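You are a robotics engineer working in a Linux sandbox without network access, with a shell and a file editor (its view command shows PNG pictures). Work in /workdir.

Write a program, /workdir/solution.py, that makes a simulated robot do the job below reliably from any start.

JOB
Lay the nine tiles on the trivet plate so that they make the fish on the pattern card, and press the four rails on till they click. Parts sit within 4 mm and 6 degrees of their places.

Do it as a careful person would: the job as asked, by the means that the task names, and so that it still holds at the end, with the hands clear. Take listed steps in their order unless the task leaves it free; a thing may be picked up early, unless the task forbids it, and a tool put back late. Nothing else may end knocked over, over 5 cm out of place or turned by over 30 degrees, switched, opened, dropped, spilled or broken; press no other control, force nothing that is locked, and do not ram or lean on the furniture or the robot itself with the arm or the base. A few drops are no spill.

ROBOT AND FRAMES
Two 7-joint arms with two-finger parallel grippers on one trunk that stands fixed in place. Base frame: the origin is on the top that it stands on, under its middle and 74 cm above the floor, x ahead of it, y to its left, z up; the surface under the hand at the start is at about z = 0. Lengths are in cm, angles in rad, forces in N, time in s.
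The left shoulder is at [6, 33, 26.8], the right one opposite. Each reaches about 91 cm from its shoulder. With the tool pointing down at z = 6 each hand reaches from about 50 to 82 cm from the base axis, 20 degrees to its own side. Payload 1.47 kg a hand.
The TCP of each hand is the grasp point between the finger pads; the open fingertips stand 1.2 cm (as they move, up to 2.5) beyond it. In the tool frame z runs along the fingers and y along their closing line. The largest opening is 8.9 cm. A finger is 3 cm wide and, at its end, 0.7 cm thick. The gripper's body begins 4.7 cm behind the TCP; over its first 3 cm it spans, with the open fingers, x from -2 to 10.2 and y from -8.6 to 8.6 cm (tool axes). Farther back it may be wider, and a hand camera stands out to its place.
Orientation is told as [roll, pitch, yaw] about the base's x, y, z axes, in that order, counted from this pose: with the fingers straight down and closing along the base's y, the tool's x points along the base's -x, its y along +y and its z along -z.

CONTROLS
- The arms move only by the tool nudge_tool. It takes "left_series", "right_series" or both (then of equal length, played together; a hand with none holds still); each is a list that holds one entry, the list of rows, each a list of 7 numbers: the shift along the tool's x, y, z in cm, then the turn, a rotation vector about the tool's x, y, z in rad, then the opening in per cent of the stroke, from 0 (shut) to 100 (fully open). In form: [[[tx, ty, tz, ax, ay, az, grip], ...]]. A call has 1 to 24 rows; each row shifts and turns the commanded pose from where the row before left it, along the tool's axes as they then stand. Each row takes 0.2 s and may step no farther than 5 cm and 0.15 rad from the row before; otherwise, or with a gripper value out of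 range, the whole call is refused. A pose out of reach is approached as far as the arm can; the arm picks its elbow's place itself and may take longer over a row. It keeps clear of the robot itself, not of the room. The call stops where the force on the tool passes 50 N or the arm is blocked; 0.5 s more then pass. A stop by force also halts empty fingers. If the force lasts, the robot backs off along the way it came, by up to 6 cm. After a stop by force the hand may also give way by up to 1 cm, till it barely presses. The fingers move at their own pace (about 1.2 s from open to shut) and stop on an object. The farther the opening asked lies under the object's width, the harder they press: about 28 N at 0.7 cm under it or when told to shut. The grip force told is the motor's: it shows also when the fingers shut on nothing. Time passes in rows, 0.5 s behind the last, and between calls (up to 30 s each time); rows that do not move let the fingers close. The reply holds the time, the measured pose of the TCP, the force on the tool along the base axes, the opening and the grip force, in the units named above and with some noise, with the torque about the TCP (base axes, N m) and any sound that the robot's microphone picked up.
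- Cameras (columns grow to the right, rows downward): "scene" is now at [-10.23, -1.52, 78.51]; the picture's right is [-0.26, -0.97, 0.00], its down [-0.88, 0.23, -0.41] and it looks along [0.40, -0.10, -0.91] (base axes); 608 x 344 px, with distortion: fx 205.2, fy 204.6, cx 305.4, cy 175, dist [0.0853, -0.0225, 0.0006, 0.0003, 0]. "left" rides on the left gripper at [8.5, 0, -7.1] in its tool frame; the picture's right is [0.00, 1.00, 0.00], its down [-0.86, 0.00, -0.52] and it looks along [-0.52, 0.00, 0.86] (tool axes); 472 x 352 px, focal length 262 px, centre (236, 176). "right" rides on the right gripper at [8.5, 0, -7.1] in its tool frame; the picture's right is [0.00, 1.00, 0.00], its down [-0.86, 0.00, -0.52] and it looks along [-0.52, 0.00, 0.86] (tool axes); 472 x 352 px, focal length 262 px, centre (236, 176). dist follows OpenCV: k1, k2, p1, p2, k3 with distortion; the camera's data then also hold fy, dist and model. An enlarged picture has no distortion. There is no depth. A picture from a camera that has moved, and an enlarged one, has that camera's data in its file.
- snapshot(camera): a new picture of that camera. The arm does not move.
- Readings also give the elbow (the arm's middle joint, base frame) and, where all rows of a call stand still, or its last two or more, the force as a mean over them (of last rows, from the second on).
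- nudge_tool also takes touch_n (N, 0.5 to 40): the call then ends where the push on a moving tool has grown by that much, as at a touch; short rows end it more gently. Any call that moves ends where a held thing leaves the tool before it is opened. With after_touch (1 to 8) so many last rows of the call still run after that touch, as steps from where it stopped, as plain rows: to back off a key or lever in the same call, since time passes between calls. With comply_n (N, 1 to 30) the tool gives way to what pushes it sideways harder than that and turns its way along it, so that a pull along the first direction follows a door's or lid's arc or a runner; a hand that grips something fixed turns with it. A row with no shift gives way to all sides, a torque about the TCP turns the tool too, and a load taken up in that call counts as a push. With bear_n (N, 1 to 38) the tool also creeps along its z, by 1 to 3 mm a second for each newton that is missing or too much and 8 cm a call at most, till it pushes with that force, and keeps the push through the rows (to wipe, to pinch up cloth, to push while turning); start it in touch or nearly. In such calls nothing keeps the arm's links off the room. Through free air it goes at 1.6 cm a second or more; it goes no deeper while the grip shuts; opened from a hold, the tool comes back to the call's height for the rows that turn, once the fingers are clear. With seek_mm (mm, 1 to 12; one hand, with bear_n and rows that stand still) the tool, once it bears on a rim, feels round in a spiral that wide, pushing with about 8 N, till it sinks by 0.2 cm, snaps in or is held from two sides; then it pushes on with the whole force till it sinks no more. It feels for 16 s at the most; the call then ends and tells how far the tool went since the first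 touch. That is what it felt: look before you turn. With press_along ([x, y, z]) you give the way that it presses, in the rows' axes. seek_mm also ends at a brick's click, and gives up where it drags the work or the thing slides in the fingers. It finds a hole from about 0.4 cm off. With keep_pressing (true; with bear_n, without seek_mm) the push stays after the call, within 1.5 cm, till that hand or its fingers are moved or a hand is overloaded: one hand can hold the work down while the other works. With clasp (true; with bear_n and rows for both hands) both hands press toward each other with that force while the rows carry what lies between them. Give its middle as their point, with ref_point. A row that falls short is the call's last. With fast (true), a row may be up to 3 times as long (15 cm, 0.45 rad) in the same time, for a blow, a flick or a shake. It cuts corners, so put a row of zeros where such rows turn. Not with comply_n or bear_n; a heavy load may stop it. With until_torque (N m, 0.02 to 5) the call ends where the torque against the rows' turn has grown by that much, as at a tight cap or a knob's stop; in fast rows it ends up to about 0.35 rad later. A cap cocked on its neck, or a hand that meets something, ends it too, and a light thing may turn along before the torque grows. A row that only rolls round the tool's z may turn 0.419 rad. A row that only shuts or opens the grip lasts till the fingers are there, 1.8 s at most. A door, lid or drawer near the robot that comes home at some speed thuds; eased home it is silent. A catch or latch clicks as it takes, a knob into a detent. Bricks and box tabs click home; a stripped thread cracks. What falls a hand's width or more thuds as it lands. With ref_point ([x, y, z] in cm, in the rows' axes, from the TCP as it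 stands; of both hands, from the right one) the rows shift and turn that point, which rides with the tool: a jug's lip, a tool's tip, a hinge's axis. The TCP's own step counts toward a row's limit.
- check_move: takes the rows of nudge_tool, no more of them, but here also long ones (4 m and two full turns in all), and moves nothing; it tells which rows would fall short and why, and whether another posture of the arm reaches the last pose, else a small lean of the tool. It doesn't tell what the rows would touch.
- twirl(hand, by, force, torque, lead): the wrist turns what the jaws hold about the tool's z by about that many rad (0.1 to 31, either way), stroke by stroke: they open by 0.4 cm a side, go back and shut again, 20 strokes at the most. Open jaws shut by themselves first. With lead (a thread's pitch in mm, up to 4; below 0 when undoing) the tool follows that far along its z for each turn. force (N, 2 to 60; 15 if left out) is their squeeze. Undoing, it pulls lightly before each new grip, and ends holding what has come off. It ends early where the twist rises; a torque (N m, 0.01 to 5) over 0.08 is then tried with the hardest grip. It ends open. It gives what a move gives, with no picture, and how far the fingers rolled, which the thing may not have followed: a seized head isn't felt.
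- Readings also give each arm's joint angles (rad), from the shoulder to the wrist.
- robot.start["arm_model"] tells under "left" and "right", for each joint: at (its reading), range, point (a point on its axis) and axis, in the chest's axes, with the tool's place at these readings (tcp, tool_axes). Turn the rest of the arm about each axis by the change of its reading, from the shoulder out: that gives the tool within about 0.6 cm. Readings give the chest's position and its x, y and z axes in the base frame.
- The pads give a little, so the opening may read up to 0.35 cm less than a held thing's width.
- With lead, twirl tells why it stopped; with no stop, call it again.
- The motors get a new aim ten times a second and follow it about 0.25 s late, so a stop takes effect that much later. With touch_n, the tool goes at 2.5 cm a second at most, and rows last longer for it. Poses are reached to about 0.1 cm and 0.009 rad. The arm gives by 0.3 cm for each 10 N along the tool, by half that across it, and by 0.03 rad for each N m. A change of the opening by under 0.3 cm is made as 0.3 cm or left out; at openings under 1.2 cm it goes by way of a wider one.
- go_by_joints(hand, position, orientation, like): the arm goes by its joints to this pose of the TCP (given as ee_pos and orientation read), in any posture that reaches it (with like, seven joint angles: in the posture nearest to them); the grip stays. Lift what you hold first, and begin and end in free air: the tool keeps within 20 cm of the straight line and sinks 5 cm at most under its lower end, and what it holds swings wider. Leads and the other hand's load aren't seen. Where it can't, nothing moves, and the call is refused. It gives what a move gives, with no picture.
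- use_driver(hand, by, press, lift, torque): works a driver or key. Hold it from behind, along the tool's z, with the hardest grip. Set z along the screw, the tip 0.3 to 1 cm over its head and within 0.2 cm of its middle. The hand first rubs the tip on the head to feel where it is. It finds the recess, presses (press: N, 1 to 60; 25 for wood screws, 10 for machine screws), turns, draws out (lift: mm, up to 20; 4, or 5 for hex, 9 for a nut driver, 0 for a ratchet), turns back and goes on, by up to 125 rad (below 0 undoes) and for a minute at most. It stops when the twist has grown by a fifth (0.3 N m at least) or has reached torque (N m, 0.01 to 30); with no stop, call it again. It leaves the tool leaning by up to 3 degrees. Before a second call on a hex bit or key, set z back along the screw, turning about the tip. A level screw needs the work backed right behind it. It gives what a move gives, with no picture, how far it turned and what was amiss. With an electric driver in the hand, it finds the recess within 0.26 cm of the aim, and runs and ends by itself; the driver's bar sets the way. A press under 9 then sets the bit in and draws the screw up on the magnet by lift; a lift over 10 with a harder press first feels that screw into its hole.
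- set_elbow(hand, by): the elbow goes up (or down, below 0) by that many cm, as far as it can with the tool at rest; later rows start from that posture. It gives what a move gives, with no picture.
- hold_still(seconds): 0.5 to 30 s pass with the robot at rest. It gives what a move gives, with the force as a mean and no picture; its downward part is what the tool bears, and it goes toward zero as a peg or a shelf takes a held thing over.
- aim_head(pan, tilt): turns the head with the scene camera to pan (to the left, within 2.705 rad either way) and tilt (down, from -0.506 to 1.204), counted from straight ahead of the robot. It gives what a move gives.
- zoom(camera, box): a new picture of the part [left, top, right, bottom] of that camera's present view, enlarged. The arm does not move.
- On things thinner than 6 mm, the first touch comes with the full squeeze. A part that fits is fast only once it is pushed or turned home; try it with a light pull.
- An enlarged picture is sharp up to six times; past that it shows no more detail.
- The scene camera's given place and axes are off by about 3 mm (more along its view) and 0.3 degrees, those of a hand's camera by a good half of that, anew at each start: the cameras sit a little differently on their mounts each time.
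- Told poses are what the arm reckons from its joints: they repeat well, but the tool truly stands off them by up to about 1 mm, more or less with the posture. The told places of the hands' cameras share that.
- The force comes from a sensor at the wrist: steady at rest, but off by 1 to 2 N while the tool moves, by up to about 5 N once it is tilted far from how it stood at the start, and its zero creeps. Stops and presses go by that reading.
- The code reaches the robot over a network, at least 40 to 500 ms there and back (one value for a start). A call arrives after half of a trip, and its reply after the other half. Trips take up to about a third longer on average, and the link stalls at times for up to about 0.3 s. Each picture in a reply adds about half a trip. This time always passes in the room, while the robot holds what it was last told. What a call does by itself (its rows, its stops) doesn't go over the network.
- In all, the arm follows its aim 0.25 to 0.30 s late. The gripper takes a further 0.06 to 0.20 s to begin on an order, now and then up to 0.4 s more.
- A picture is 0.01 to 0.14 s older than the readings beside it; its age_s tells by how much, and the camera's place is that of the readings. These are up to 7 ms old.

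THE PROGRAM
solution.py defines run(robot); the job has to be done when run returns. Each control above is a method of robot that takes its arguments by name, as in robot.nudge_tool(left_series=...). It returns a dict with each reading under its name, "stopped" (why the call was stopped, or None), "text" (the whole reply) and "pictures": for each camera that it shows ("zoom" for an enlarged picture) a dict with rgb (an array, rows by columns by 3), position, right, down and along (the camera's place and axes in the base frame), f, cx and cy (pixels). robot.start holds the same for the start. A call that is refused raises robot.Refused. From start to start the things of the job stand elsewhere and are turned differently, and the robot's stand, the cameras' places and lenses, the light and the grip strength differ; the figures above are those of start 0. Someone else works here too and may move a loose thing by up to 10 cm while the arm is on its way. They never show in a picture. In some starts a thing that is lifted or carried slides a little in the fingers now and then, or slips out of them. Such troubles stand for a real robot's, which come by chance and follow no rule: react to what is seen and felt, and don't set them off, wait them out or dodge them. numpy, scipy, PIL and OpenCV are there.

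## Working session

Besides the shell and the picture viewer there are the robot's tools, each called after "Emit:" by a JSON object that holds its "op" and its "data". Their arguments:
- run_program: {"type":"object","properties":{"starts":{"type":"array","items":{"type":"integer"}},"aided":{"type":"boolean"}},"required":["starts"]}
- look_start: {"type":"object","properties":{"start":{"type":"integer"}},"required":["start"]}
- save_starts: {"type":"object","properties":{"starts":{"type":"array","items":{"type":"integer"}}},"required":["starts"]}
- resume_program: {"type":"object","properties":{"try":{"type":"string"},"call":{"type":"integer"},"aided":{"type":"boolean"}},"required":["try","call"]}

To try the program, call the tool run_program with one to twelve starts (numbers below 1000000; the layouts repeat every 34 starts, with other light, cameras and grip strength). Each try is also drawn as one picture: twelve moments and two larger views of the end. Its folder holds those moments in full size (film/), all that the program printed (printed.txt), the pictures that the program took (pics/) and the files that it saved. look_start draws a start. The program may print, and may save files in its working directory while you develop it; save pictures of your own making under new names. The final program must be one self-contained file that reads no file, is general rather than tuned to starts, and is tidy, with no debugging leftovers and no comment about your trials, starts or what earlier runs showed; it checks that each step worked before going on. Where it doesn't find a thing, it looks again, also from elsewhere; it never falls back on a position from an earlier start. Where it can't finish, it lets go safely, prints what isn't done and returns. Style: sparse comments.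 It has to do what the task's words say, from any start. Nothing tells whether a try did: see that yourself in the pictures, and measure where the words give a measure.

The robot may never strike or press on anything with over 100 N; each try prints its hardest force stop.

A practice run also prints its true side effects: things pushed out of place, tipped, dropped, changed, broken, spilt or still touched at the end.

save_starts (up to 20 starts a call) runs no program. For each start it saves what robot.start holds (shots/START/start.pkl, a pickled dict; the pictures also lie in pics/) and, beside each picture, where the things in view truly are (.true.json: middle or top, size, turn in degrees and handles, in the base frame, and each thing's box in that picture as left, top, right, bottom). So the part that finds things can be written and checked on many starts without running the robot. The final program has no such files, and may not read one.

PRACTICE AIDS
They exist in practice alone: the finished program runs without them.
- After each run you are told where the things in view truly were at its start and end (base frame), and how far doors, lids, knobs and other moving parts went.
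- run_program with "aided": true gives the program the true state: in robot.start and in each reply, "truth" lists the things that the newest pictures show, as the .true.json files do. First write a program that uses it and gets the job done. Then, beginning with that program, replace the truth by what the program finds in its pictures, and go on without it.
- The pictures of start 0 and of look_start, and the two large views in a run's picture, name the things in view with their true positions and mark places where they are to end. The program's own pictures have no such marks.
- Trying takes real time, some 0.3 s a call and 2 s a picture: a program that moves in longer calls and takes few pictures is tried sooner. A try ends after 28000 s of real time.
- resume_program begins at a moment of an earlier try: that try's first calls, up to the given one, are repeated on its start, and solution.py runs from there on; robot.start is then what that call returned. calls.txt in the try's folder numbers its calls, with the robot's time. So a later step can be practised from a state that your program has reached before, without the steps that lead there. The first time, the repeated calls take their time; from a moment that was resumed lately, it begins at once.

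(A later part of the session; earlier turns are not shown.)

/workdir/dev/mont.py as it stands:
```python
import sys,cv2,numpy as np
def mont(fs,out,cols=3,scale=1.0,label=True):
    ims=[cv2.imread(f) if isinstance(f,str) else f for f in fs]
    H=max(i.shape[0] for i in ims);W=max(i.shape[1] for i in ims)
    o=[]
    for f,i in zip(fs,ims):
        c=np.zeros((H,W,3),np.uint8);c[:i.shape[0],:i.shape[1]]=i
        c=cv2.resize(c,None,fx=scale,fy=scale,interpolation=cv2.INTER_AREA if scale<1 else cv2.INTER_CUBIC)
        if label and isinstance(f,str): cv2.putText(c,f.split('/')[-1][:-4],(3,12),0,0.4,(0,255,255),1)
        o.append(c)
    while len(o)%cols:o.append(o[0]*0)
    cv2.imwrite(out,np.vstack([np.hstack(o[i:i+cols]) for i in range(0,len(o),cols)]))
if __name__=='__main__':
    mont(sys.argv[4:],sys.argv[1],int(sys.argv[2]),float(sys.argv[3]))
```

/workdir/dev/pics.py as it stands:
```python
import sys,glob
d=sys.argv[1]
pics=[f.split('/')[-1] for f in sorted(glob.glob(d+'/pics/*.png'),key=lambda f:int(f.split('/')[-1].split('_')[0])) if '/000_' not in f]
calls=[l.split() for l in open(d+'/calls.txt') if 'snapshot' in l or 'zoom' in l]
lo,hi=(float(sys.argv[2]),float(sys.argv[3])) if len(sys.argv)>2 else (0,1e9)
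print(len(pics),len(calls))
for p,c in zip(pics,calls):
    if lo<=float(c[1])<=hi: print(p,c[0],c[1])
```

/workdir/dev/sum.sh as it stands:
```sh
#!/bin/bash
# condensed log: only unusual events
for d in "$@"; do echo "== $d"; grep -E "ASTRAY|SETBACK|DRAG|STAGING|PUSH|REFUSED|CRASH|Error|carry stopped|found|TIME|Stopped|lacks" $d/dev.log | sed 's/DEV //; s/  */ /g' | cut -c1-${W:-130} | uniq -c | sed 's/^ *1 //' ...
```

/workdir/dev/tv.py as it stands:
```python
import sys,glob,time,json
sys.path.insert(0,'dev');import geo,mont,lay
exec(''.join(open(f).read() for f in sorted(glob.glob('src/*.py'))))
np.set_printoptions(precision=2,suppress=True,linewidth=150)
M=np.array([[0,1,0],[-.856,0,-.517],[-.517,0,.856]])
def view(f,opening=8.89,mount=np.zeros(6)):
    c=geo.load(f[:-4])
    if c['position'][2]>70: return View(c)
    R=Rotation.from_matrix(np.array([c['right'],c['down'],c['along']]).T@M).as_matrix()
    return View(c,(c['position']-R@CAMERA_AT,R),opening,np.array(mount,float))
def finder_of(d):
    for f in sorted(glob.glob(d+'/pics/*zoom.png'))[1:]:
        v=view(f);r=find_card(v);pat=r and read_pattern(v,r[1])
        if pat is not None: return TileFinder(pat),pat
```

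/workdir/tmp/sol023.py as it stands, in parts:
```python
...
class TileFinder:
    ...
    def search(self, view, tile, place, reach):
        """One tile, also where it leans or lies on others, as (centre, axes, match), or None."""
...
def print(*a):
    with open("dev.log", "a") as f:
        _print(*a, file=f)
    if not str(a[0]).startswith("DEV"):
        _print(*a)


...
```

```bash
cd /workdir && grep -hE "PUSH|pushed" runs/024_*/dev.log | cut -c1-150 | head -70; echo; grep -v "DEV plate" runs/024_start53/dev.log | cut -c1-200 | tail -75
```

```text
DEV PUSH tile 4 right [ 0. -1.] excess 0.24 aim -0.02 0.0 2.8 room 0.48 cam out False
DEV pushed [0.1 0.2] -0.05 None [-0.5, -0.1, 0.1]
DEV PUSH tile 7 left [-1.  0.] excess 0.15 aim -0.02 0.0 2.8 room 0.48 cam out False
DEV pushed [-0.2 -0.7] -0.0 None [0.5, 0.1, 0.2]
DEV PUSH tile 1 left [-1.  0.] excess 0.15 aim -0.02 0.0 2.8 room 0.48 cam out False
DEV pushed [0.9 0.4] 0.04 None [0.2, 0.1, -0.2]
DEV PUSH tile 1 left [-1.  0.] excess 0.12 aim -0.07 0.0 2.8 room 0.48 cam out False
DEV pushed [-0.3  0. ] -0.04 None [0.5, 1.3, 0.4]
DEV PUSH tile 4 left [-1.  0.] excess 0.15 aim -0.02 0.0 2.8 room 0.48 cam out False
DEV pushed [0.1 0.5] -0.04 None [0.6, 0.3, 0.1]
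DEV PUSH tile 2 right [0. 1.] excess 0.2 aim -0.02 0.0 2.8 room 0.48 cam out True
DEV pushed [ 0.4 -0.2] 0.06 None [-0.1, -0.2, -0.2]
DEV PUSH tile 3 right [0. 1.] excess 0.16 aim -0.02 0.3 2.8 room 0.48 cam out True
DEV pushed [-0.3 -0.5] 0.07 None [-0.4, 0.1, 0.4]
DEV PUSH tile 5 left [1. 0.] excess 0.26 aim -0.02 0.0 2.8 room 0.48 cam out False
DEV pushed [0.  0.2] -0.0 None [0.5, 0.1, 0.2]
DEV PUSH tile 1 left [-1.  0.] excess 0.24 aim -0.02 0.0 2.8 room 0.48 cam out True
DEV pushed [-0.6 -0.5] -0.01 None [-0.5, 0.0, -0.4]
DEV PUSH tile 4 left [-1.  0.] excess 0.16 aim -0.02 0.0 2.8 room 0.48 cam out True
DEV pushed [-0.2 -0.4] -0.02 None [-0.1, -0.2, -0.5]
DEV PUSH tile 2 left [0. 1.] excess 0.21 aim -0.02 0.0 2.8 room 0.48 cam out False
DEV pushed [-0.4 -0.1] -0.0 None [-0.8, 1.0, -0.4]
DEV PUSH tile 1 left [0. 1.] excess 0.21 aim -0.02 -0.3 2.8 room 0.48 cam out False
DEV pushed [-0.2  0.4] 0.07 None [-0.7, 0.3, -0.8]
DEV PUSH tile 3 left [0. 1.] excess 0.11 aim -0.02 0.3 2.8 room 0.48 cam out False
DEV pushed [-0.5  0.1] 0.04 None [-0.8, 0.2, -1.0]
DEV PUSH tile 4 left [-1.  0.] excess 0.22 aim -0.02 0.0 2.8 room 0.48 cam out False
DEV pushed [-0.3  0.1] 0.01 None [0.0, -0.8, 0.2]
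DEV PUSH tile 1 left [-1.  0.] excess 0.13 aim -0.02 0.0 2.8 room 0.48 cam out False
DEV pushed [0.5 0.2] 0.04 None [-1.1, -1.0, 0.4]
DEV PUSH tile 7 left [-1.  0.] excess 0.11 aim -0.02 0.0 2.8 room 0.48 cam out False
DEV pushed [-0.5  0.1] 0.11 None [-0.6, -1.2, -0.1]
DEV PUSH tile 9 left [1. 0.] excess 0.14 aim -0.02 0.0 2.8 room 0.48 cam out True
DEV pushed [-0.1 -0.6] 0.01 None [0.4, -0.7, 0.1]
DEV PUSH tile 6 left [1. 0.] excess 0.14 aim -0.02 0.0 2.8 room 0.48 cam out True
DEV pushed [ 0.3 -0.4] 0.04 None [0.3, -0.2, 0.4]
DEV PUSH tile 3 left [1. 0.] excess 0.12 aim -0.02 0.0 2.8 room 0.48 cam out True
DEV pushed [-0.1  0.3] 0.05 None [0.5, -0.2, 0.2]
DEV PUSH tile 4 left [-1.  0.] excess 0.36 aim -0.02 0.0 2.8 room 0.48 cam out True
DEV pushed [-0.   0.5] 0.01 None [-0.2, 1.4, 0.7]
DEV PUSH tile 1 left [-1.  0.] excess 0.13 aim -0.02 0.0 2.8 room 0.48 cam out True
DEV pushed [-0.2 -0.3] -0.02 None [0.1, 0.9, 0.7]
DEV PUSH tile 3 left [1. 0.] excess 0.36 aim -0.02 0.0 2.8 room 0.48 cam out True
DEV pushed [-0.1  0.5] 0.08 None [-0.3, -0.4, 0.6]
DEV PUSH tile 6 left [1. 0.] excess 0.31 aim -0.02 0.0 2.8 room 0.48 cam out True
DEV pushed [0.2 0.4] 0.06 None [-0.3, -0.6, 1.0]
DEV PUSH tile 9 left [ 0. -1.] excess 0.18 aim -0.02 -0.3 2.8 room 0.48 cam out False
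DEV pushed [ 0.5 -0.3] 0.03 None [-0.7, 0.2, 0.4]
DEV PUSH tile 8 left [ 0. -1.] excess 0.13 aim -0.02 0.0 2.8 room 0.48 cam out False
DEV pushed [ 0.3 -1.1] 0.07 None [-0.4, 0.3, 0.5]
DEV PUSH tile 2 left [0. 1.] excess 0.21 aim -0.02 0.0 2.8 room 0.48 cam out True
DEV pushed [ 0.4 -0.9] 0.08 None [0.3, 0.3, 0.7]
DEV PUSH tile 4 left [-1.  0.] excess 0.11 aim -0.02 0.0 2.8 room 0.48 cam out True
DEV pushed [-0.2 -0.1] 0.05 None [0.6, 0.6, 0.0]
DEV PUSH tile 6 left [1. 0.] excess 0.22 aim -0.02 0.0 2.8 room 0.48 cam out True
DEV pushed [-0.1 -0.1] -0.01 None [-0.9, -0.6, 0.6]
DEV PUSH tile 3 left [1. 0.] excess 0.2 aim -0.02 0.0 2.8 room 0.48 cam out True
DEV pushed [0. 0.] 0.01 None [-0.1, -0.1, 0.0]
DEV PUSH tile 9 left [ 0. -1.] excess 0.18 aim -0.02 -0.3 2.8 room 0.48 cam out False
DEV pushed [-0.6 -0.1] -0.04 None [-0.3, 0.4, -0.2]
DEV PUSH tile 8 left [ 0. -1.] excess 0.18 aim -0.02 0.0 2.8 room 0.48 cam out False
DEV pushed [0.3 0.4] 0.01 None [-0.2, -0.2, 0.0]
DEV PUSH tile 7 left [ 0. -1.] excess 0.11 aim -0.02 0.3 2.8 room 0.48 cam out False
DEV pushed [-0.4  0.5] 0.02 None [-0.5, 0.4, 0.3]
DEV PUSH tile 2 left [0. 1.] excess 0.14 aim -0.02 0.0 2.8 room 0.48 cam out True
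DEV pushed [ 0.2 -0. ] 0.06 None [0.3, -0.6, 0.0]
DEV PUSH tile 1 left [0. 1.] excess 0.15 aim -0.02 -0.3 2.8 room 0.48 cam out True
DEV pushed [0.5 0.5] 0.03 None [0.9, -1.0, -0.1]
DEV PUSH tile 3 left [0. 1.] excess 0.13 aim -0.02 0.4 2.8 room 0.47 cam out True
DEV pushed [0.7 0.6] -0.01 None [0.5, -0.3, -0.1]

DEV chart 1:[0.2 0.7 0.6] 4:[1.2 0.5 0.5] 3:[ 0.6 -0.   0.6] 0:[-1.1  1.2  1.3] 7:[-0.   0.4  0.5]
DEV plan tile 3 [38.8 20.7  1.2] ('right', 1.2, 7.6, 0) t 403.1
DEV refind [-0.17 -0.02  0.  ] 0.0 [0. 0.]
DEV gripped 5.0 27.1 [-0.02 -0.04  0.02] depth 0.68
DEV carry stopped stopped in row 20 (right hand): the held thing left the tool; the commanded pose is now the measured one [ 36.7 -11.9   5.7]
DEV SETBACK tile 3 is not in the fingers 418.4 
DEV found tile 3 [36.6 -8.9  2.3] [3. 1.] 
DEV head survey 13 True lacks [] [0, 1, 0, 1]
DEV chart 1:[0.2 0.7 0.5] 4:[1.2 0.5 0.5] 3:[0.6 0.  0.7] 0:[-1.1  1.3  1.3] 7:[-0.   0.4  0.4]
DEV plan tile 3 [36.6 -8.9  2.3] None t 427.8
DEV STAGING [27.  -3.   1.7] left 0.8 4.2 0.0 [0.  0.  1.4]
DEV refind [ 0.11 -0.06  0.01] 0.01 [ 3.6 -0.2]
DEV gripped 5.0 19.6 [-0.02  0.06 -0.07] depth 0.98
DEV plan tile 3 [27.  -3.   1.2] ('left', 1.0, 7.2, 0) t 455.0
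DEV refind [ 0.03 -0.02 -0.  ] 0.0 [0. 0.]
DEV gripped 5.0 19.7 [0.01 0.03 0.02] depth 0.68
DEV held 0.96 [-0.02 -0.02  0.05] [ 0.2  0.1 -0.2] [-0.3  0.1]
DEV lowered 1.19
DEV SETBACK tile 3 came down on something 476.6 
DEV chart 1:[0.2 0.7 0.4] 4:[1.1 0.5 0.5] 3:[ 0.5 -0.1  0.7] 0:[-1.2  1.2  1.3] 7:[-0.2  0.3  0.5]
DEV plan tile 3 [27.  -3.   1.2] ('left', 1.0, 7.3, 0) t 491.0
DEV refind [-0.09 -0.03 -0.  ] 0.01 [0. 0.]
DEV gripped 5.0 20.3 [-0.06 -0.02  0.02] depth 0.68
DEV held 0.96 [0.03 0.02 0.01] [ 0.4  0.1 -0.1] [-0.3  0.1]
DEV lowered 1.19
DEV SETBACK tile 3 came down on something 509.1 
DEV chart 1:[0.1 0.7 0.5] 4:[1.  0.5 0.6] 3:[ 0.4 -0.1  0.6] 0:[-1.2  1.2  1.3] 7:[-0.2  0.2  0.4]
DEV plan tile 3 [26.9 -3.1  1.2] ('left', 1.0, 7.2, 0) t 523.4
DEV refind [0.   0.06 0.  ] 0.01 [0. 0.]
DEV gripped 5.0 20.5 [-0.03 -0.05  0.01] depth 0.69
DEV held 0.96 [ 0.06 -0.05  0.06] [-0.3  0.6 -0.5] [-0.9 -0.6]
DEV lowered 1.17
DEV SETBACK tile 3 came down on something 541.3 
DEV chart 1:[0.  0.6 0.6] 4:[1.  0.4 0.5] 3:[ 0.4 -0.1  0.6] 0:[-1.2  1.2  1.2] 7:[-0.2  0.2  0.7]
DEV plan tile 3 [26.9 -3.   1.2] ('left', 1.0, 7.2, 0) t 555.9
DEV refind [-0.04 -0.   -0.  ] 0.01 [0. 0.]
DEV gripped 5.0 20.4 [ 0.12  0.02 -0.06] depth 0.76
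DEV held 0.96 [ 0.   -0.04  0.01] [-0.1  0.2 -0. ] [-0.4 -0.3]
DEV lowered 1.19
DEV SETBACK tile 3 came down on something 573.0 
DEV chart 1:[0.  0.6 0.5] 4:[1.  0.4 0.5] 3:[ 0.4 -0.1  0.7] 0:[-1.2  1.2  1.3] 7:[-0.2  0.1  0.7]
DEV plan tile 3 [26.9 -3.   1.2] ('left', 1.0, 7.2, 0) t 587.6
DEV refind [0.03 0.09 0.  ] 0.0 [0. 0.]
DEV gripped 5.0 20.2 [ 0.02 -0.06  0.04] depth 0.66
DEV held 0.96 [ 0.05 -0.11 -0.03] [-0.7  0.5 -0.8] [-0.6 -1. ]
DEV lowered 1.23
DEV SETBACK tile 3 came down on something 605.5 
DEV chart 1:[0.  0.6 0.4] 4:[1.  0.4 0.5] 3:[ 0.4 -0.1  0.7] 0:[-1.3  1.2  1.3] 7:[-0.2  0.1  0.4]
DEV plan tile 3 [26.9 -2.9  1.2] ('left', 1.0, 7.2, 0) t 619.6
DEV refind [-0.03  0.04 -0.  ] 0.01 [0. 0.]
DEV gripped 5.0 27.0 [ 0.11  0.   -0.05] depth 0.75
DEV held 0.96 [ 0.01 -0.04  0.04] [ 0.   0.  -0.3] [-0.2 -0.2]
DEV lowered 1.17
DEV SETBACK tile 3 came down on something 636.8 
DEV chart 1:[-0.1  0.6  0.6] 4:[0.9 0.4 0.5] 3:[ 0.4 -0.1  0.6] 0:[-1.3  1.2  1.2] 7:[-0.3  0.   0.5]
DEV plan tile 3 [26.9 -2.9  1.2] ('left', 1.0, 7.2, 0) t 650.9
DEV refind [ 0.08 -0.01  0.  ] 0.0 [0. 0.]
DEV gripped 5.0 20.3 [ 0.02  0.03 -0.02] depth 0.72
DEV held 0.96 [-0.02 -0.02  0.01] [-0.2  0.  -0. ] [-0.2 -0.4]
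DEV lowered 1.19
DEV SETBACK tile 3 came down on something 668.3 
DEV chart 1:[0.  0.6 0.5] 4:[1.  0.4 0.5] 3:[ 0.4 -0.1  0.7] 0:[-1.3  1.2  1.3] 7:[-0.2  0.1  0.5]
DEV plan tile 7 [ 23.3 -50.5   1.2] ('right', 4.0, 2.8, 0) t 682.7
DEV refind [-0.09 -0.33  0.  ] 0.01 [0. 0.]
DEV gripped 5.0 20.6 [-0.    0.03 -0.02] depth 0.72
DEV held 0.92 [0.09 0.03 0.38] [-0.2  0.1 -0.1] [1.2 0.3]
DEV lowered 0.37
DEV chart 1:[0.1 0.8 0.3] 4:[1.  0.4 0.5] 3:[0.5 0.2 0.7] 0:[-1.2  1.1  1.3] 7:[1.  0.1 0.6] 6:[0.4 0.  0.5]
DEV plan tile 9 [48.3 -0.6  1.2] ('left', 1.7, 3.9, 0) t 715.4
DEV refind [-0.3  -0.01 -0.  ] 0.0 [0. 0.]
DEV gripped 5.0 26.7 [0.01 0.08 0.07] depth 0.63
DEV held 0.94 [ 0.09  0.06 -0.03] [ 0.2 -0.4  0.7] [0.3 0.3]
DEV lowered 0.23
DEV chart 1:[0.2 0.8 0.4] 8:[0.8 0.8 1.1] 4:[1.  0.4 0.5] 3:[0.7 0.2 0.7] 0:[-1.1  1.1  1.3] 7:[0.3 0.4 0.4] 6:[0.2 0.1 0.5]
Not done: tile 3 is not laid; tile 6 is not laid; 4 of the rails are not pressed on.
```

```bash
cd /workdir && grep -v "DEV plate" runs/024_start53/dev.log | cut -c1-200 | head -70; python3 dev/pics.py runs/024_start53 0 480 | tail -42 | tr '\n' ';'
```

```text
DEV head survey 12 True lacks [7] [0, 1, 0, 1]
DEV plan tile 5 [22.1  8.   1.2] ('right', 0.5, 6.2, 0) t 39.2
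DEV mount right 2 [-0.0434  0.1866  0.3495 -0.0018  0.0011 -0.0009] [ 42.167 -19.797   1.745]
DEV refind [-0.26 -0.01 -0.  ] 0.0 [0. 0.]
DEV gripped 5.0 27.2 [0.01 0.05 0.02] depth 0.88
DEV held 0.91 [-0.07  0.01  0.04] [-0.2 -0.1  0.1] [ 0.1 -0.4]
DEV lowered -0.01
DEV chart 4:[-0.   0.4  0.2]
DEV plan tile 2 [19.3 -6.3  1.2] ('right', 0.5, 5.1, 0) t 79.3
DEV refind [-0.23 -0.07 -0.  ] 0.0 [0. 0.]
DEV gripped 5.0 27.1 [-0.06 -0.03 -0.05] depth 0.95
DEV held 0.91 [-0.09 -0.01 -0.05] [ 0.4 -0.1  0.1] [-0.5  0.7]
DEV lowered 0.08
DEV chart 1:[0.1 0.4 0. ] 4:[-0.2 -0.4 -0.3]
DEV plan tile 4 [ 33.  -55.6   1.2] ('right', 0.5, 7.1, 0) t 108.4
DEV refind [-0.23  0.15 -0.  ] 0.0 [0. 0.]
DEV gripped 5.0 27.2 [-0.11  0.01  0.01] depth 0.89
DEV held 0.97 [-0.11 -0.12  0.01] [ 0.1 -0.3 -0.1] [ 0.1 -0.1]
DEV lowered 0.03
DEV chart 1:[-0.1  0.3 -0. ] 4:[ 0.6 -0.7 -0.4] 3:[ 0.3 -0.6 -0.3]
DEV plan tile 6 [ 17.7 -29.2   1.2] ('left', 6.5, 0.6, 0) t 133.4
DEV STAGING [27.  -6.  -2.7] left 1.5 3.5 0.25 [-0.6  0.   1.7]
DEV mount left 4 [-0.0077  0.0831  0.009  -0.0012 -0.0026 -0.0004] [ 42.282 -19.812   1.747]
DEV refind [-0.1   0.04 -0.  ] 0.01 [0. 0.]
DEV gripped 5.0 27.2 [-0.01 -0.02 -0.  ] depth 0.6
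DEV plan tile 6 [27.  -6.   1.2] ('right', 0.4, 7.4, 0) t 178.8
DEV refind [-0.04 -0.05 -0.  ] 0.0 [0. 0.]
DEV gripped 5.0 20.3 [-0.06 -0.06  0.01] depth 0.89
DEV carry stopped stopped in row 9 (right hand): the held thing left the tool; the commanded pose is now the measured one [ 41.4 -14.9   5.6]
DEV SETBACK tile 6 is not in the fingers 205.2 
DEV found tile 6 [ 39.9 -14.    1.2] [0. 0.] 
DEV head survey 13 True lacks [] [0, 1, 0, 1]
DEV chart 1:[-0.1  0.2 -0. ] 4:[ 0.6 -0.7 -0.4] 3:[ 0.2 -0.7 -0.3]
DEV plan tile 6 [ 39.9 -14.    1.2] None t 214.6
DEV SETBACK no way was found to bring tile 6 to its place 214.6 
DEV plan tile 6 [ 39.9 -14.    1.2] None t 214.6
DEV SETBACK no way was found to bring tile 6 to its place 214.6 
DEV plan tile 6 [ 39.9 -14.    1.2] None t 214.6
DEV SETBACK no way was found to bring tile 6 to its place 214.6 
DEV plan tile 6 [ 39.9 -14.    1.2] None t 214.6
DEV SETBACK no way was found to bring tile 6 to its place 214.6 
DEV plan tile 6 [ 39.9 -14.    1.2] None t 214.6
DEV SETBACK no way was found to bring tile 6 to its place 214.6 
DEV plan tile 6 [ 39.9 -14.    1.2] None t 214.6
DEV SETBACK no way was found to bring tile 6 to its place 214.6 
DEV plan tile 6 [ 39.9 -14.    1.2] None t 214.6
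DEV SETBACK no way was found to bring tile 6 to its place 214.6 
DEV plan tile 6 [ 39.9 -14.    1.2] None t 214.6
DEV SETBACK no way was found to bring tile 6 to its place 214.6 
DEV plan tile 6 [ 39.9 -14.    1.2] None t 214.6
DEV SETBACK no way was found to bring tile 6 to its place 214.6 
DEV plan tile 6 [ 39.9 -14.    1.2] None t 214.6
DEV SETBACK no way was found to bring tile 6 to its place 214.6 
DEV plan tile 8 [13.  19.7  1.2] ('right', 1.2, 3.7, 0) t 214.6
DEV refind [-0.25 -0.08 -0.  ] 0.0 [0. 0.]
DEV gripped 5.0 20.3 [-0.02  0.02  0.09] depth 0.81
DEV held 0.97 [-0.02  0.02 -0.  ] [ 0.1 -0.3  0.3] [0.2 0.1]
DEV lowered 0.0
DEV chart 1:[-0.2  0.8  0.3] 4:[ 0.6 -0.7 -0.4] 3:[0.1 0.  0.8] 7:[-0.3  0.5  0.5]
DEV plan tile 1 [ 29.3 -41.6   1.2] ('right', 2.6, 5.2, 0) t 244.6
DEV refind [-0.21  0.06 -0.  ] 0.01 [0. 0.]
DEV gripped 5.0 27.4 [0.16 0.01 0.02] depth 0.68
DEV SETBACK tile 1 does not sit well in the fingers 261.7 
DEV plan tile 1 [ 29.1 -41.5   1.2] ('right', 2.6, 5.0, 0) t 275.8
DEV refind [ 0.1  -0.14 -0.  ] 0.0 [0. 0.]
DEV gripped 5.0 26.6 [ 0.01  0.05 -0.04] depth 0.74
DEV held 0.85 [ 0.03 -0.04 -0.06] [ 0.5  0.3 -0.1] [-0.1  0.7]
DEV lowered 0.83
DEV chart 1:[0.1 1.  0.4] 4:[ 0.6 -0.7 -0.4] 3:[0.5 0.2 0.8] 0:[-1.2  1.5  1.5] 7:[-0.3  0.6  0.6]
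DEV plan tile 3 [39.4 20.7  1.2] ('right', 1.2, 7.6, 0) t 301.7
044_right.png 37 47.8;046_right.png 39 50.2;050_right.png 42 58.2;056_right.png 47 68.9;066_right.png 55 79.4;070_right.png 58 83.1;078_right.png 64 96.6;089_right.png 73 108.5;092_right.png 76 112.0;099_right.png 81 122.4;108_right.png 89 133.5;116_left.png 95 144.4;118_left.png 97 146.9;120_left.png 99 149.6;123_left.png 101 155.7;126_left.png 104 161.9;144_right.png 119 192.4;157_right.png 130 211.4;159_right.png 132 214.6;163_right.png 135 221.3;169_right.png 140 231.1;180_right.png 150 244.7;183_right.png 153 248.4;190_right.png 159 261.7;199_right.png 167 277.8;206_right.png 173 291.5;214_right.png 181 301.8;218_right.png 184 307.6;223_right.png 189 318.2;234_right.png 199 336.7;237_right.png 202 341.2;243_right.png 207 352.1;255_right.png 218 370.6;258_right.png 221 374.5;264_right.png 226 384.9;274_right.png 236 403.1;278_right.png 239 408.2;288_right.png 249 425.0;291_right.png 251 427.9;297_left.png 257 438.9;310_left.png 269 463.0;315_left.png 274 472.8;
```

```bash
cd /workdir && P=runs/024_start53/pics; python3 dev/mont.py tmp/m53.png 3 1.1 $P/157_right.png $P/159_right.png $P/180_right.png $P/190_right.png $P/206_right.png $P/288_right.png
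```

```text
(no output)
```

View /workdir/tmp/m53.png

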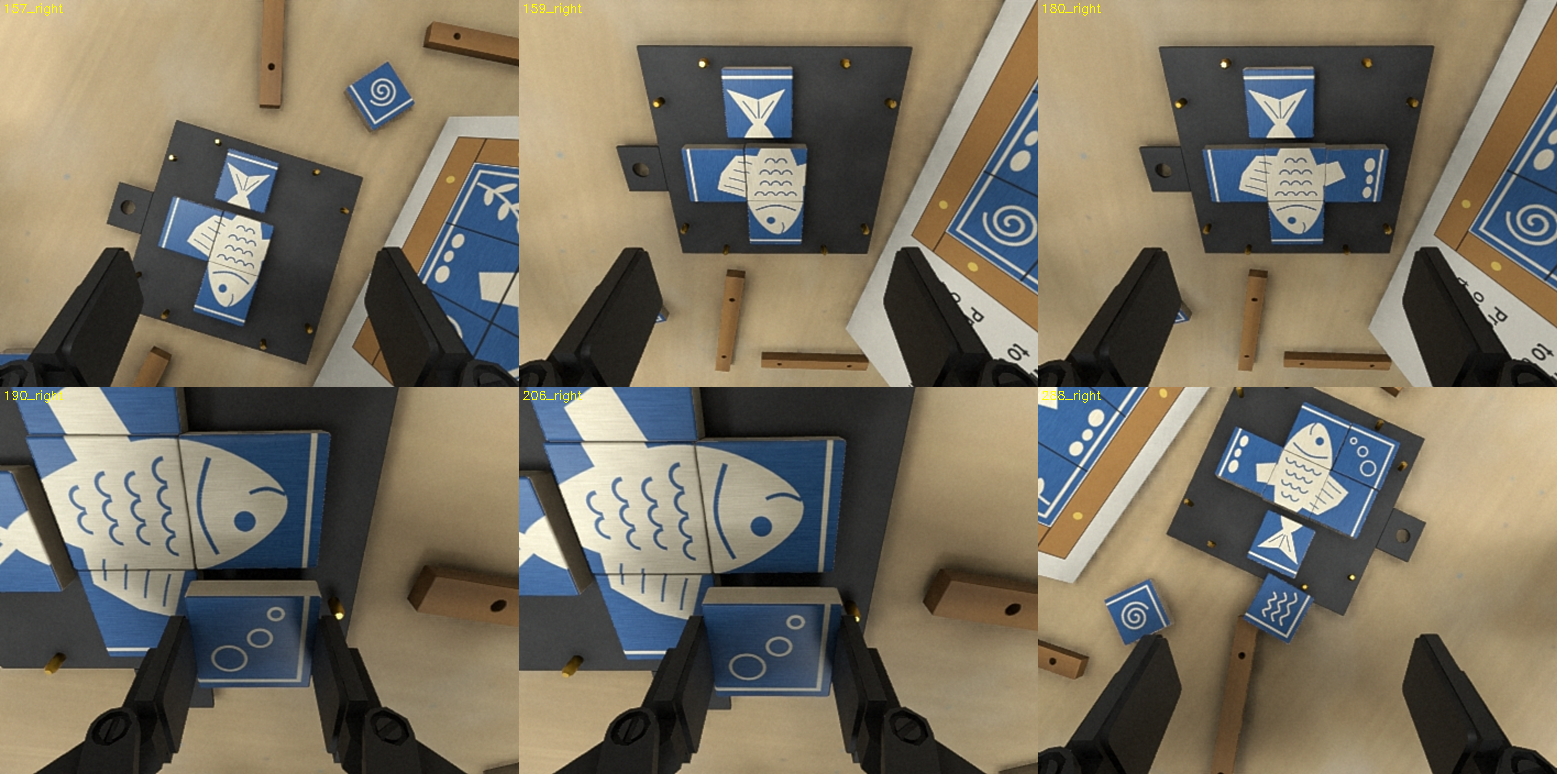

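```bash
cd /workdir && cat > dev/pushes.py <<'EOF'
import sys,re,numpy as np
res=[]
for d in sys.argv[1:]:
    L=open(d+'/dev.log').read().split('\n'); n=0
    for i,l in enumerate(L):
        m=re.match(r'DEV PUSH tile (\d) (\w+) \[(.*?)\] excess (\S+) aim (\S+).*cam out (\w+)',l)
        if not m: continue
        n+=1
        t=int(m[1])-1;o=np.array(m[3].split(),float)
        c=next((x for x in L[i:] if x.startswith('DEV chart')),None)
        k=c and re.search(rf' {t}:\[(.*?)\]',c)
        if k:
            v=np.array(k[1].split(),float); e=v[:2]@o/10+2.5*np.radians(abs(v[2]))
            res.append((float(m[4]),float(m[5]),v[:2]@o/10,e,m[6]=='True'))
    print(d,n,'pushes; rails:',' '.join(x.split()[2] for x in L if re.match(r'DEV lowered \S+ ',x)))
r=np.array(res)
for c in (0,1):
    s=r[r[:,4]==c]; print('cam out',c,len(s),'centre-aim mean/sd',(s[:,2]-s[:,1]).mean().round(3),(s[:,2]-s[:,1]).std().round(3),'excess after',s[:,3].mean().round(3),s[:,3].max().round(2))
EOF
python3 dev/pushes.py runs/024_*; grep -h "DEV held" runs/02[234]_*/dev.log | awk '{print $3}' | sort -n | uniq -c | head -20 | tr '\n' ' '; W=110 dev/sum.sh runs/024_start{44,66,46,48,50,52,55} | grep -v PUSH
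```

```text
runs/024_start44 7 pushes; rails: 0.65 0.84 1.15 0.67 0.75
runs/024_start46 6 pushes; rails: 0.96 1.03 0.61 0.72 1.25 1.24 1.22 1.26 1.25 1.12 0.73
runs/024_start48 6 pushes; rails: 0.8 0.83 0.77 1.11 1.13 1.08 1.09 1.11 0.68
runs/024_start50 7 pushes; rails: 0.96 1.0 0.74 1.22 1.21 1.2 1.23 1.21 0.74 0.94
runs/024_start52 9 pushes; rails: 0.67 0.68 1.21 1.22 1.19 1.21 1.21 0.77 0.72
runs/024_start53 0 pushes; rails: 
runs/024_start55 3 pushes; rails: 1.08 1.15 1.46 1.29 1.21 1.35 0.71 0.76 0.72 0.72
runs/024_start66 2 pushes; rails: 0.71 0.65 1.05 1.02 0.77 1.19 1.14 1.19 1.2 1.19 0.72
cam out 0 20 centre-aim mean/sd 0.035 0.051 excess after 0.017 0.14
cam out 1 20 centre-aim mean/sd -0.04 0.081 excess after -0.055 0.07
      8 0.5      10 0.53       1 0.56       3 0.59       1 0.66       2 0.69       1 0.72       1 0.75       3 0.78       3 0.81       3 0.83       4 0.84       2 0.85       1 0.86       5 0.88       5 0.89       6 0.9      11 0.91      17 0.92      22 0.93 == runs/024_start44
head survey 12 True lacks [8] [0, 1, 1, 0]
STAGING [27. 6. 0.5] right 7.3 1.0 0.5 [1.1 0. 1.8]
STAGING [ 30. -48. 2.] right 2.0 8.0 0.5 [-0. -1.1 1.8]
ASTRAY left [ 1.16 0.64 -1.08 0.66 -0. 1.84 1.24] [ 0.82 0.53 -0.18 0.61 -0.57 1.92 1.43]
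SETBACK a long rail could not be carried: None 746.3 
== runs/024_start66
head survey 11 True lacks [1, 6] [0, 1, 0, 1]
STAGING [27. -9. -1.4] right 0.4 7.4 0.0 [0. 0. 1.4]
STAGING [27. -9. 1.4] right 2.3 5.1 0.25 [-0. -0.6 1.7]
SETBACK tile 6 is not in the fingers 259.4 
found tile 6 [ 14.3 -56.2 1.2] [0. 0.] 
head survey 13 True lacks [] [0, 1, 0, 1]
STAGING [27. -9. 2.8] right 3.4 3.4 0.5 [-0. -1.1 1.8]
STAGING [27. -6. 0.8] right 4.7 3.4 0.5 [-0. -1.1 1.8]
STAGING [27. 15. 1.7] right 0.1 7.4 0.0 [0. 0. 1.4]
STAGING [ 30. -48. 1.9] right 2.3 5.1 0.25 [-0.6 0. 1.7]
STAGING [30. -3. -1.7] right 2.4 3.1 0.0 [0. 0. 1.6]
      6 SETBACK there is no room to push tile 1 894.8 
== runs/024_start46
head survey 12 True lacks [9] [1, 1, 0, 0]
STAGING [33. 39. 3.5] left 6.7 2.6 0.5 [0. 1.1 1.8]
carry stopped stopped in row 22 (right hand): the held thing left the tool; the commanded pose is now the meas
SETBACK tile 1 is not in the fingers 276.2 
found tile 1 [25.9 26.2 1.2] [0. 0.] 
head survey 13 True lacks [] [1, 1, 0, 0]
STAGING [33. 39. -1.5] right 11.9 0.7 0.25 [0.6 0. 1.7]
DRAG tile 1 [2.1 5.1] right 6.4 [ 0. 0. -1.]
SETBACK tile 1 is not where it was seen 301.5 
found tile 1 [25.8 26.2 1.2] [0. 0.] 
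head survey 13 True lacks [] [1, 1, 0, 0]
STAGING [33. 39. -1.5] right 12.0 0.7 0.25 [0.6 0. 1.7]
DRAG tile 1 [2.1 5.1] right 6.3 [ 0. 0. -1.]
STAGING [33. 39. -3.1] right 2.0 5.9 0.5 [0. 1.1 1.8]
REFUSED left [ 1. -0.15 -1.23 1.73 0.03 1.58 -0.11] [ 1.6 0. -2.6 0.9 0. 2.24 1.5 ] [25. 62. 59.]
carry stopped stopped in row 5 (right hand): the held thing left the tool; the commanded pose is now the measu
SETBACK tile 7 is not in the fingers 434.8 
found tile 7 [18.1 9.4 1.2] [0. 0.] 
head survey 13 True lacks [] [1, 1, 0, 0]
carry stopped stopped in row 23 (right hand): the held thing left the tool; the commanded pose is now the meas
SETBACK tile 7 is not in the fingers 457.6 
found tile 7 [29.9 9.4 2.3] [ 12. -16.] 
head survey 13 True lacks [] [1, 1, 0, 0]
STAGING [33. 39. 1.9] left 1.9 4.4 0.25 [-0. -0.6 1.7]
STAGING [30. 48. 2.7] left 1.7 5.1 0.25 [-0. -0.6 1.7]
SETBACK a long rail does not go onto its pins 820.8 
== runs/024_start48
head survey 13 True lacks [] [0, 1, 0, 1]
SETBACK tile 5 is not in the fingers 45.2 
found tile 5 [38.7 65.5 1.2] [0. 0.] 
head survey 13 True lacks [] [0, 1, 0, 1]
REFUSED right [ 0.94 -0.18 0.05 1.74 0.01 1.59 1.84] [ 1.4 0.43 -0. 1.89 0. 0.82 2.2 ] [15. 21. 9.]
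REFUSED right [1.15 0.13 0.04 1.81 0. 1.21 2.03] [ 1.4 0.43 -0. 1.89 0. 0.82 2.2 ] [15. 21. 9.]
REFUSED right [ 1.21 0.28 0.1 1.85 -0.02 1.01 2.13] [ 1.4 0.43 -0. 1.89 0. 0.82 2.2 ] [15. 21. 9.]
SETBACK go_by_joints refused: it found no way there; nothing moved 283.6 
REFUSED right [ 1.21 0.28 0.1 1.85 -0.02 1.01 2.13] [ 1.4 0.43 -0. 1.89 0. 0.82 0.63] [15. 21. 9.]
REFUSED right [ 1.21 0.28 0.1 1.85 -0.02 1.01 2.13] [ 1.31 0.36 0.05 1.87 -0.01 0.91 1.38] [18. 20. 13.]
REFUSED right [ 1.24 0.32 0.1 1.86 -0.03 0.96 1.76] [ 1.31 0.36 0.05 1.87 -0.01 0.91 1.38] [18. 20. 13.]
SETBACK go_by_joints refused: it found no way there; nothing moved 285.4 
STAGING [36. 33. -0.8] right 5.4 3.7 0.5 [1.1 0. 1.8]
REFUSED right [ 1.24 0.32 0.1 1.86 -0.03 0.96 1.76] [ 1.23 0.23 0.1 1.69 -0.02 1.22 1.76] [19. 20. 25.]
REFUSED right [ 1.24 0.32 0.1 1.86 -0.03 0.96 1.76] [ 1.24 0.28 0.1 1.77 -0.02 1.09 1.76] [19. 20. 20.]
REFUSED right [ 1.24 0.32 0.1 1.86 -0.03 0.96 1.76] [ 1.24 0.3 0.1 1.82 -0.03 1.03 1.76] [19. 20. 18.]
SETBACK go_by_joints refused: it found no way there; nothing moved 285.4 
STAGING [36. 33. -0.8] right 6.6 3.2 0.5 [-0. -1.1 1.8]
DRAG tile 7 [ 0.8 -1.8] right 4.4 [ 0. 0. -1.]
REFUSED right [ 1.24 0.32 0.1 1.86 -0.03 0.96 1.76] [ 1.4 0.42 -0. 1.89 0. 0.84 1.41] [15. 21. 10.]
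REFUSED right [ 1.24 0.32 0.1 1.86 -0.03 0.96 1.76] [ 1.32 0.37 0.05 1.88 -0.01 0.9 1.59] [17. 20. 12.]
REFUSED right [ 1.24 0.32 0.1 1.86 -0.03 0.96 1.76] [ 1.28 0.34 0.07 1.87 -0.02 0.93 1.68] [18. 20. 14.]
SETBACK go_by_joints refused: it found no way there; nothing moved 291.1 
STAGING [36. 33. -0.8] right 6.6 3.2 0.5 [-0. -1.1 1.8]
DRAG tile 7 [ 0.8 -1.8] right 4.3 [ 0. 0. -1.]
REFUSED right [ 1.24 0.32 0.1 1.86 -0.03 0.96 1.76] [ 1.94 0.49 -0.6 1.88 0.35 0.88 2.74] [15. 21. 10.]
REFUSED right [ 1.24 0.32 0.1 1.86 -0.03 0.96 1.76] [ 1.59 0.41 -0.25 1.87 0.16 0.92 2.25] [17. 20. 11.]
REFUSED right [ 1.24 0.32 0.1 1.86 -0.03 0.96 1.76] [ 1.41 0.36 -0.08 1.87 0.07 0.94 2.01] [18. 20. 13.]
SETBACK go_by_joints refused: it found no way there; nothing moved 291.1 
STAGING [36. 33. -0.8] right 6.6 3.2 0.5 [-0. -1.1 1.8]
DRAG tile 7 [ 0.8 -1.8] right 4.1 [ 0. 0. -1.]
REFUSED right [ 1.24 0.32 0.1 1.86 -0.03 0.96 1.76] [ 1.4 0.42 -0. 1.89 0. 0.84 -1.74] [15. 21. 10.]
REFUSED right [ 1.24 0.32 0.1 1.86 -0.03 0.96 1.76] [ 1.32 0.37 0.05 1.88 -0.01 0.9 0.01] [17. 20. 12.]
REFUSED right [ 1.24 0.32 0.1 1.86 -0.03 0.96 1.76] [ 1.28 0.34 0.07 1.87 -0.02 0.93 0.89] [18. 20. 14.]
SETBACK go_by_joints refused: it found no way there; nothing moved 291.1 
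STAGING [36. 33. -0.8] right 6.6 3.2 0.5 [-0. -1.1 1.8]
DRAG tile 7 [ 0.8 -1.8] right 4.0 [ 0. 0. -1.]
REFUSED right [ 1.24 0.32 0.1 1.86 -0.03 0.96 1.76] [ 1.4 0.42 -0. 1.89 0. 0.84 -2.52] [15. 21. 10.]
REFUSED right [ 1.24 0.32 0.1 1.86 -0.03 0.96 1.76] [ 1.32 0.37 0.05 1.88 -0.01 0.9 -0.38] [17. 20. 12.]
REFUSED right [ 1.24 0.32 0.1 1.86 -0.03 0.96 1.76] [ 1.28 0.34 0.07 1.87 -0.02 0.93 0.69] [18. 20. 14.]
SETBACK go_by_joints refused: it found no way there; nothing moved 291.1 
DRAG tile 7 [ 0.8 -1.8] right 3.6 [-0.37 0.36 -0.85]
STAGING [36. 33. -0.8] right 1.3 3.5 0.25 [-0. -0.6 1.7]
REFUSED right [ 1.28 0.01 -0.2 2.07 0. 1.05 1.06] [ 1.86 0.33 -0.44 2.17 -0.04 0.48 0.72] [16. 20. 9.]
REFUSED right [ 1.51 0.17 -0.25 2.11 -0.04 0.77 0.91] [ 1.86 0.33 -0.44 2.17 -0.04 0.48 0.72] [16. 20. 9.]
REFUSED right [ 1.67 0.25 -0.33 2.14 -0.05 0.62 0.82] [ 1.86 0.33 -0.44 2.17 -0.04 0.48 0.72] [16. 20. 9.]
SETBACK go_by_joints refused: it found no way there; nothing moved 324.5 
STAGING [36. 33. 3.9] right 3.1 3.1 0.5 [0. 1.1 1.8]
== runs/024_start50
head survey 12 True lacks [8] [0, 1, 0, 1]
STAGING [30. 6. 5.8] left 2.5 9.0 0.5 [-0. -1.1 1.8]
carry stopped stopped in row 5 (left hand): the held thing left the tool; the commanded pose is now the measur
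SETBACK tile 8 is not in the fingers 330.6 
found tile 8 [25.7 61.9 1.2] [0. 0.] 
head survey 13 True lacks [] [0, 1, 0, 1]
carry stopped stopped in row 10 (left hand): the held thing left the tool; the commanded pose is now the measu
SETBACK tile 9 is not in the fingers 517.1 
found tile 9 [32.1 41.4 1.2] [0. 0.] 
head survey 13 True lacks [] [0, 1, 0, 1]
SETBACK tile 9 is not in the fingers 542.6 
found tile 9 [29.6 50.5 1.2] [0. 0.] 
head survey 13 True lacks [] [0, 1, 0, 1]
== runs/024_start52
head survey 13 True lacks [] [0, 1, 0, 1]
carry stopped stopped in row 21 (left hand): the held thing left the tool; the commanded pose is now the measu
SETBACK tile 2 is not in the fingers 106.1 
found tile 2 [47.6 29.3 1.2] [0. 0.] 
head survey 13 True lacks [] [0, 1, 0, 1]
== runs/024_start55
head survey 13 True lacks [] [0, 1, 0, 1]
STAGING [27. 15. 1.8] right 1.9 3.2 0.25 [-0. -0.6 1.7]
SETBACK tile 2 is not in the fingers 101.8 
found tile 2 [ 7.3 -9. 1.2] [0. 0.] 
head survey 13 True lacks [] [0, 1, 0, 1]
STAGING [27. 15. 1.9] left 2.2 3.2 0.25 [-0.6 0. 1.7]
carry stopped stopped in row 16 (left hand): the held thing left the tool; the commanded pose is now the measu
SETBACK tile 6 is not in the fingers 273.0 
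found tile 6 [ 23.2 -22.8 1.9] [23. 0.] 
head survey 13 True lacks [] [0, 1, 0, 1]
STAGING [ 30. -48. -0.6] right 7.5 2.0 0.5 [ 1.1 -0. 1.8]
STAGING [ 30. -48. 5.6] right 4.2 2.8 0.5 [-0. -1.1 1.8]
carry stopped stopped in row 10 (left hand): the held thing left the tool; the commanded pose is now the measu
SETBACK a short rail is not in the fingers 646.5 
found a short rail [43.8 3. 1.2] [0. 0.] 
head survey 13 True lacks [] [1, 0, 1, 0]
SETBACK a short rail does not go onto its pins 719.4 
```

```bash
cd /workdir && head -c 600 $(ls shots/0/pics/*scene*.true.json | head -1); echo; for s in 52 50; do echo == $s; grep -B7 -A12 -m1 -E "DEV lowered 1.2[0-9]* " runs/024_start$s/dev.log | cut -c1-250; done
```

```text
{"time_s": 0.0, "things": [{"name": "trivet plate", "centre": [30.7, -26.0, 1.0], "size": [19.6, 23.2, 2.0], "yaw": 136.0, "tilt": 0, "foot_top_z": [0.0, 2.1], "box": [301, 124, 362, 177]}, {"name": "sgraffito tile", "centre": [50.3, -41.4, 0.6], "size": [5.0, 5.0, 1.2], "yaw": 135.0, "tilt": 0, "foot_top_z": [0.0, 1.2], "box": [347, 102, 361, 115]}, {"name": "sgraffito tile", "centre": [-6.6, -6.4, 0.6], "size": [5.0, 5.0, 1.2], "yaw": 109.0, "tilt": 0, "foot_top_z": [0.0, 1.2], "box": [307, 242, 327, 263]}, {"name": "sgraffito tile", "centre": [6.1, -9.2, 0.6], "size": [5.0, 5.0, 1.2], "yaw"
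== 52
DEV plate [-1.  -1.1 -0.1] [17. 95.] 40 0.02
DEV chart 3:[-0.9  0.9  0.2] 0:[-1.1  1.1  0.2] 8:[0.2 0.3 0.1] 5:[-0.5  0.6  0.2] None:[ 1.2 -1.   0.4] 7:[-0.5 -0.1  0.1] 4:[-0.7  0.1  0.1] 6:[-0.8  0.6  0.3] None:[-0.9 -1.2 -0.4] 2:[-0.   0.8  0.2] 1:[-0.8  1.   0.2]
DEV plan a long rail [27.4  4.   1.2] ('left', 1.2, 7.8, 0) t 691.6
DEV refind [-0.44  0.31  0.  ] 0.0 [0. 0.]
DEV gripped 2.08 27.1 [-0.01 -0.01 -0.07] depth 0.77
DEV plate [ 0.1  1.1 -0. ] [28.  0.] 19 -0.05
DEV held 0.97 [ 0.03 -0.02 -0.  ] [-0.1  0.3  0.1] [-1.3 -0.1]
DEV lowered 1.21 0.05 0 0
DEV plate [ 0.   0.1 -0. ] [28.  0.] 19 -0.04
DEV held 1.0 [-0.02 -0.06  0.  ] [ 0.3 -0.4  0.1] [-0.9  0.3]
DEV lowered 1.22 0.05 0.05 0
DEV plate [-0.  0.  0.] [28.  0.] 19 -0.04
DEV held 1.0 [-0.02  0.01 -0.  ] [ 0.  0. -0.] [-0.9  0. ]
DEV lowered 1.19 0.05 -0.06 0
DEV plate [ 0.1 -0.2 -0. ] [28.  0.] 20 -0.05
DEV held 1.0 [-0.05  0.02 -0.  ] [ 0.1 -0.   0.1] [-0.9  0.1]
DEV lowered 1.21 0.05 0 0.1
DEV plate [-0.3  0.2  0. ] [28.  0.] 19 -0.05
DEV held 1.0 [ 0.08 -0.02  0.  ] [-0.1  0.1 -0.1] [-0.9 -0.1]
DEV lowered 1.21 0.05 0 -0.1
== 50
DEV plate [ 0.6 -0.8 -0.1] [16. 95.] 40 -0.03
DEV chart 0:[-1.   0.5 -0.1] 3:[-0.3 -0.4 -0.1] 5:[ 0.5  0.5 -0.1] 6:[-0.3 -0.7  0. ] 4:[ 0.   0.4 -0.1] None:[ 0.6 -0.4 -0.2] None:[-0.5 -0.5  0.4] 2:[-0.1  1.2 -0.2] 1:[-0.6  1.9  0.1] 7:[ 0.2  0.3 -0.1] 8:[ 0.7  0.2 -0.1]
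DEV plan a long rail [38.6 48.8  1.2] ('left', 2.8, 4.6, 0) t 817.7
DEV refind [0.65 0.17 0.  ] 0.01 [0. 0.]
DEV gripped 2.07 27.5 [ 0.07 -0.05 -0.05] depth 0.75
DEV plate [-1.2  0.7  0.1] [29.  0.] 21 -0.04
DEV held 1.0 [ 0.    0.07 -0.  ] [-0.  -0.2  0.4] [-1.1 -0. ]
DEV lowered 1.22 0.06 0 0
DEV plate [ 0.1  0.1 -0. ] [30.  0.] 21 -0.01
DEV held 1.0 [ 0.01  0.06 -0.  ] [-0.  0. -0.] [-1.  0.]
DEV lowered 1.21 0.06 0.05 0
DEV plate [-0.2 -0.1  0. ] [30.  0.] 21 -0.02
DEV held 1.0 [-0.03 -0.03 -0.  ] [0. 0. 0.] [-1. -0.]
DEV lowered 1.2 0.06 -0.06 0
DEV plate [ 0.1  0.  -0. ] [30.  0.] 20 -0.02
DEV held 1.0 [ 0.01 -0.   -0.  ] [-0. -0. -0.] [-1. -0.]
DEV lowered 1.23 0.06 0 0.1
DEV plate [ 0.  -0.1 -0. ] [29.  0.] 21 -0.02
DEV held 1.0 [ 0.01 -0.03  0.  ] [-0.  0.  0.] [-1. -0.]
DEV lowered 1.21 0.06 0 -0.1
```

```bash
cd /workdir && sed -n 150,158p runs/024_start48/calls.txt | cut -c1-200; cat dev/plantest.py; grep -h REFUSED runs/02[1-4]_*/dev.log | awk '{$1="";print}' | sed 's/  */ /g' | grep -v "\[1[5-9]\. 2[01]\." | cut -c1-150
```

```text
150 240.5 s nudge_tool
151 241.9 s nudge_tool
152 243.1 s go_by_joints
153 243.2 s snapshot
154 245.3 s nudge_tool
155 250.0 s go_by_joints
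156 250.1 s snapshot
157 251.2 s nudge_tool
158 254.0 s nudge_tool
import os
os.environ['OMP_NUM_THREADS']=os.environ['OPENBLAS_NUM_THREADS']='1'
exec(open('dev/tv.py').read())
import pickle,multiprocessing as mp
_p=print
def print(*a): pass
class Fake:
    Refused=KeyError
    def __init__(s,st): s.start=st
def setup(s):
    st=pickle.load(open(f'shots/{s}/start.pkl','rb'))
    job=Job(Fake(st));b=job.bench;th=lay.things(s)
    b.room.place_card(lay.pose([t for t in th if t['name']=='pattern card'][0]))
    pl=lay.pose([t for t in th if 'plate' in t['name']][0]);b.plate=pl;b.plate_known=True
    b.table += list(placed(b.room.card, np.array([(k * CARD_HALF, CARD_FOOT, 0) for k in (-1, 1)]))[:, :2])
    i=0
    for t in th:
        if 'tile' in t['name'] or 'rail' in t['name']:
            p=lay.pose(t)
            if 'tile' in t['name']: b.enter(Part(np.r_[p[:2],1.2],turn3(p[2]),tile=i));i+=1
            else: b.enter(Part(np.r_[p[:2],1.2],turn3(p[2]),rail=int('long' in t['name'])))
    return job
def one(s):
    job=setup(s);b=job.bench;o=f'{s} n={len(b.parts)}';t0=time.time()
    seq=[(b.tile(i),None) for i in TILE_ORDER if b.tile(i)]+[(None,x) for x in SEATS]
    for part,x in seq:
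        if part is None:
            goal=compose(b.plate,x[1])[:2];spare=[r for r in b.loose() if r.rail==x[0]]
            if not spare: continue
            part=min(spare,key=lambda r:np.linalg.norm(r.centre[:2]-goal));seats=[x[1],x[1]+[0,0,np.pi]]
        else: seats=[cell_of(part)]
        goals=[compose(b.plate,k) for k in seats]
        for k in range(3):
            plan=job.choose_plan(part,goals)
            if plan is None or plan.margin<0.7:
                way=job.way_out(part);dr=way is not None and b.planner.drag(part,way)
                o+=f' | DRAG {part.name}{part.centre[:2].round()} {way} {dr and (round(float(dr.margin),1),dr.grip.axes[:,2])}'
                if dr: part.centre=part.centre+np.r_[way,0];continue
            if plan is None: o+=f' | NONE {part.name}{part.centre[:2].round()}';break
            direct=any(g is plan.goal for g in goals)
            if not direct or plan.margin<1.5 or plan.cost>6: o+=f" | {'D' if direct else 'S'} {part.name.replace('tile ','T').replace('a ','')}{part.centre[:2].round().astype(int)} m{plan.margin:.1f} c{plan.cost:.0f}"
            if direct: break
            part.lay(plan.goal,1.2)
        part.lay(goals[0],LAID_TOP);part.seat=seats[0]
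    return o+f' ({time.time()-t0:.0f}s)'
if __name__=='__main__':
    with mp.Pool(os.cpu_count()) as p:
        for o in p.imap(one,list(map(int,sys.argv[1:])) or range(34)): _p(o,flush=True)
 REFUSED left [-1.58 -0.77 -0.29 1.8 0.41 2.05 1.95] [-0.24 -1.42 0.26 2.12 0.17 1.66 2.23] [19. 24. 53.]
 REFUSED left [-2.36 -1.08 0. 1.82 0.77 2.51 1.12] [-0.24 -1.42 0.26 2.12 0.17 1.66 2.23] [19. 24. 53.]
 REFUSED right [ 0.54 -0.67 0.04 2.79 0.02 1.02 2.48] [ 0.41 -0.9 -0.77 3.01 -0.65 1.49 0.11] [ 15. -40. 9.]
 REFUSED right [ 0.49 -0.78 -0.38 2.9 -0.32 1.26 1.3 ] [ 0.41 -0.9 -0.77 3.01 -0.65 1.49 0.11] [ 15. -40. 9.]
 REFUSED right [ 0.44 -0.84 -0.56 2.96 -0.47 1.37 0.7 ] [ 0.41 -0.9 -0.77 3.01 -0.65 1.49 0.11] [ 15. -40. 9.]
 REFUSED left [ 1. -0.15 -1.23 1.73 0.03 1.58 -0.11] [ 1.6 0. -2.6 0.9 0. 2.24 1.5 ] [25. 62. 59.]
```

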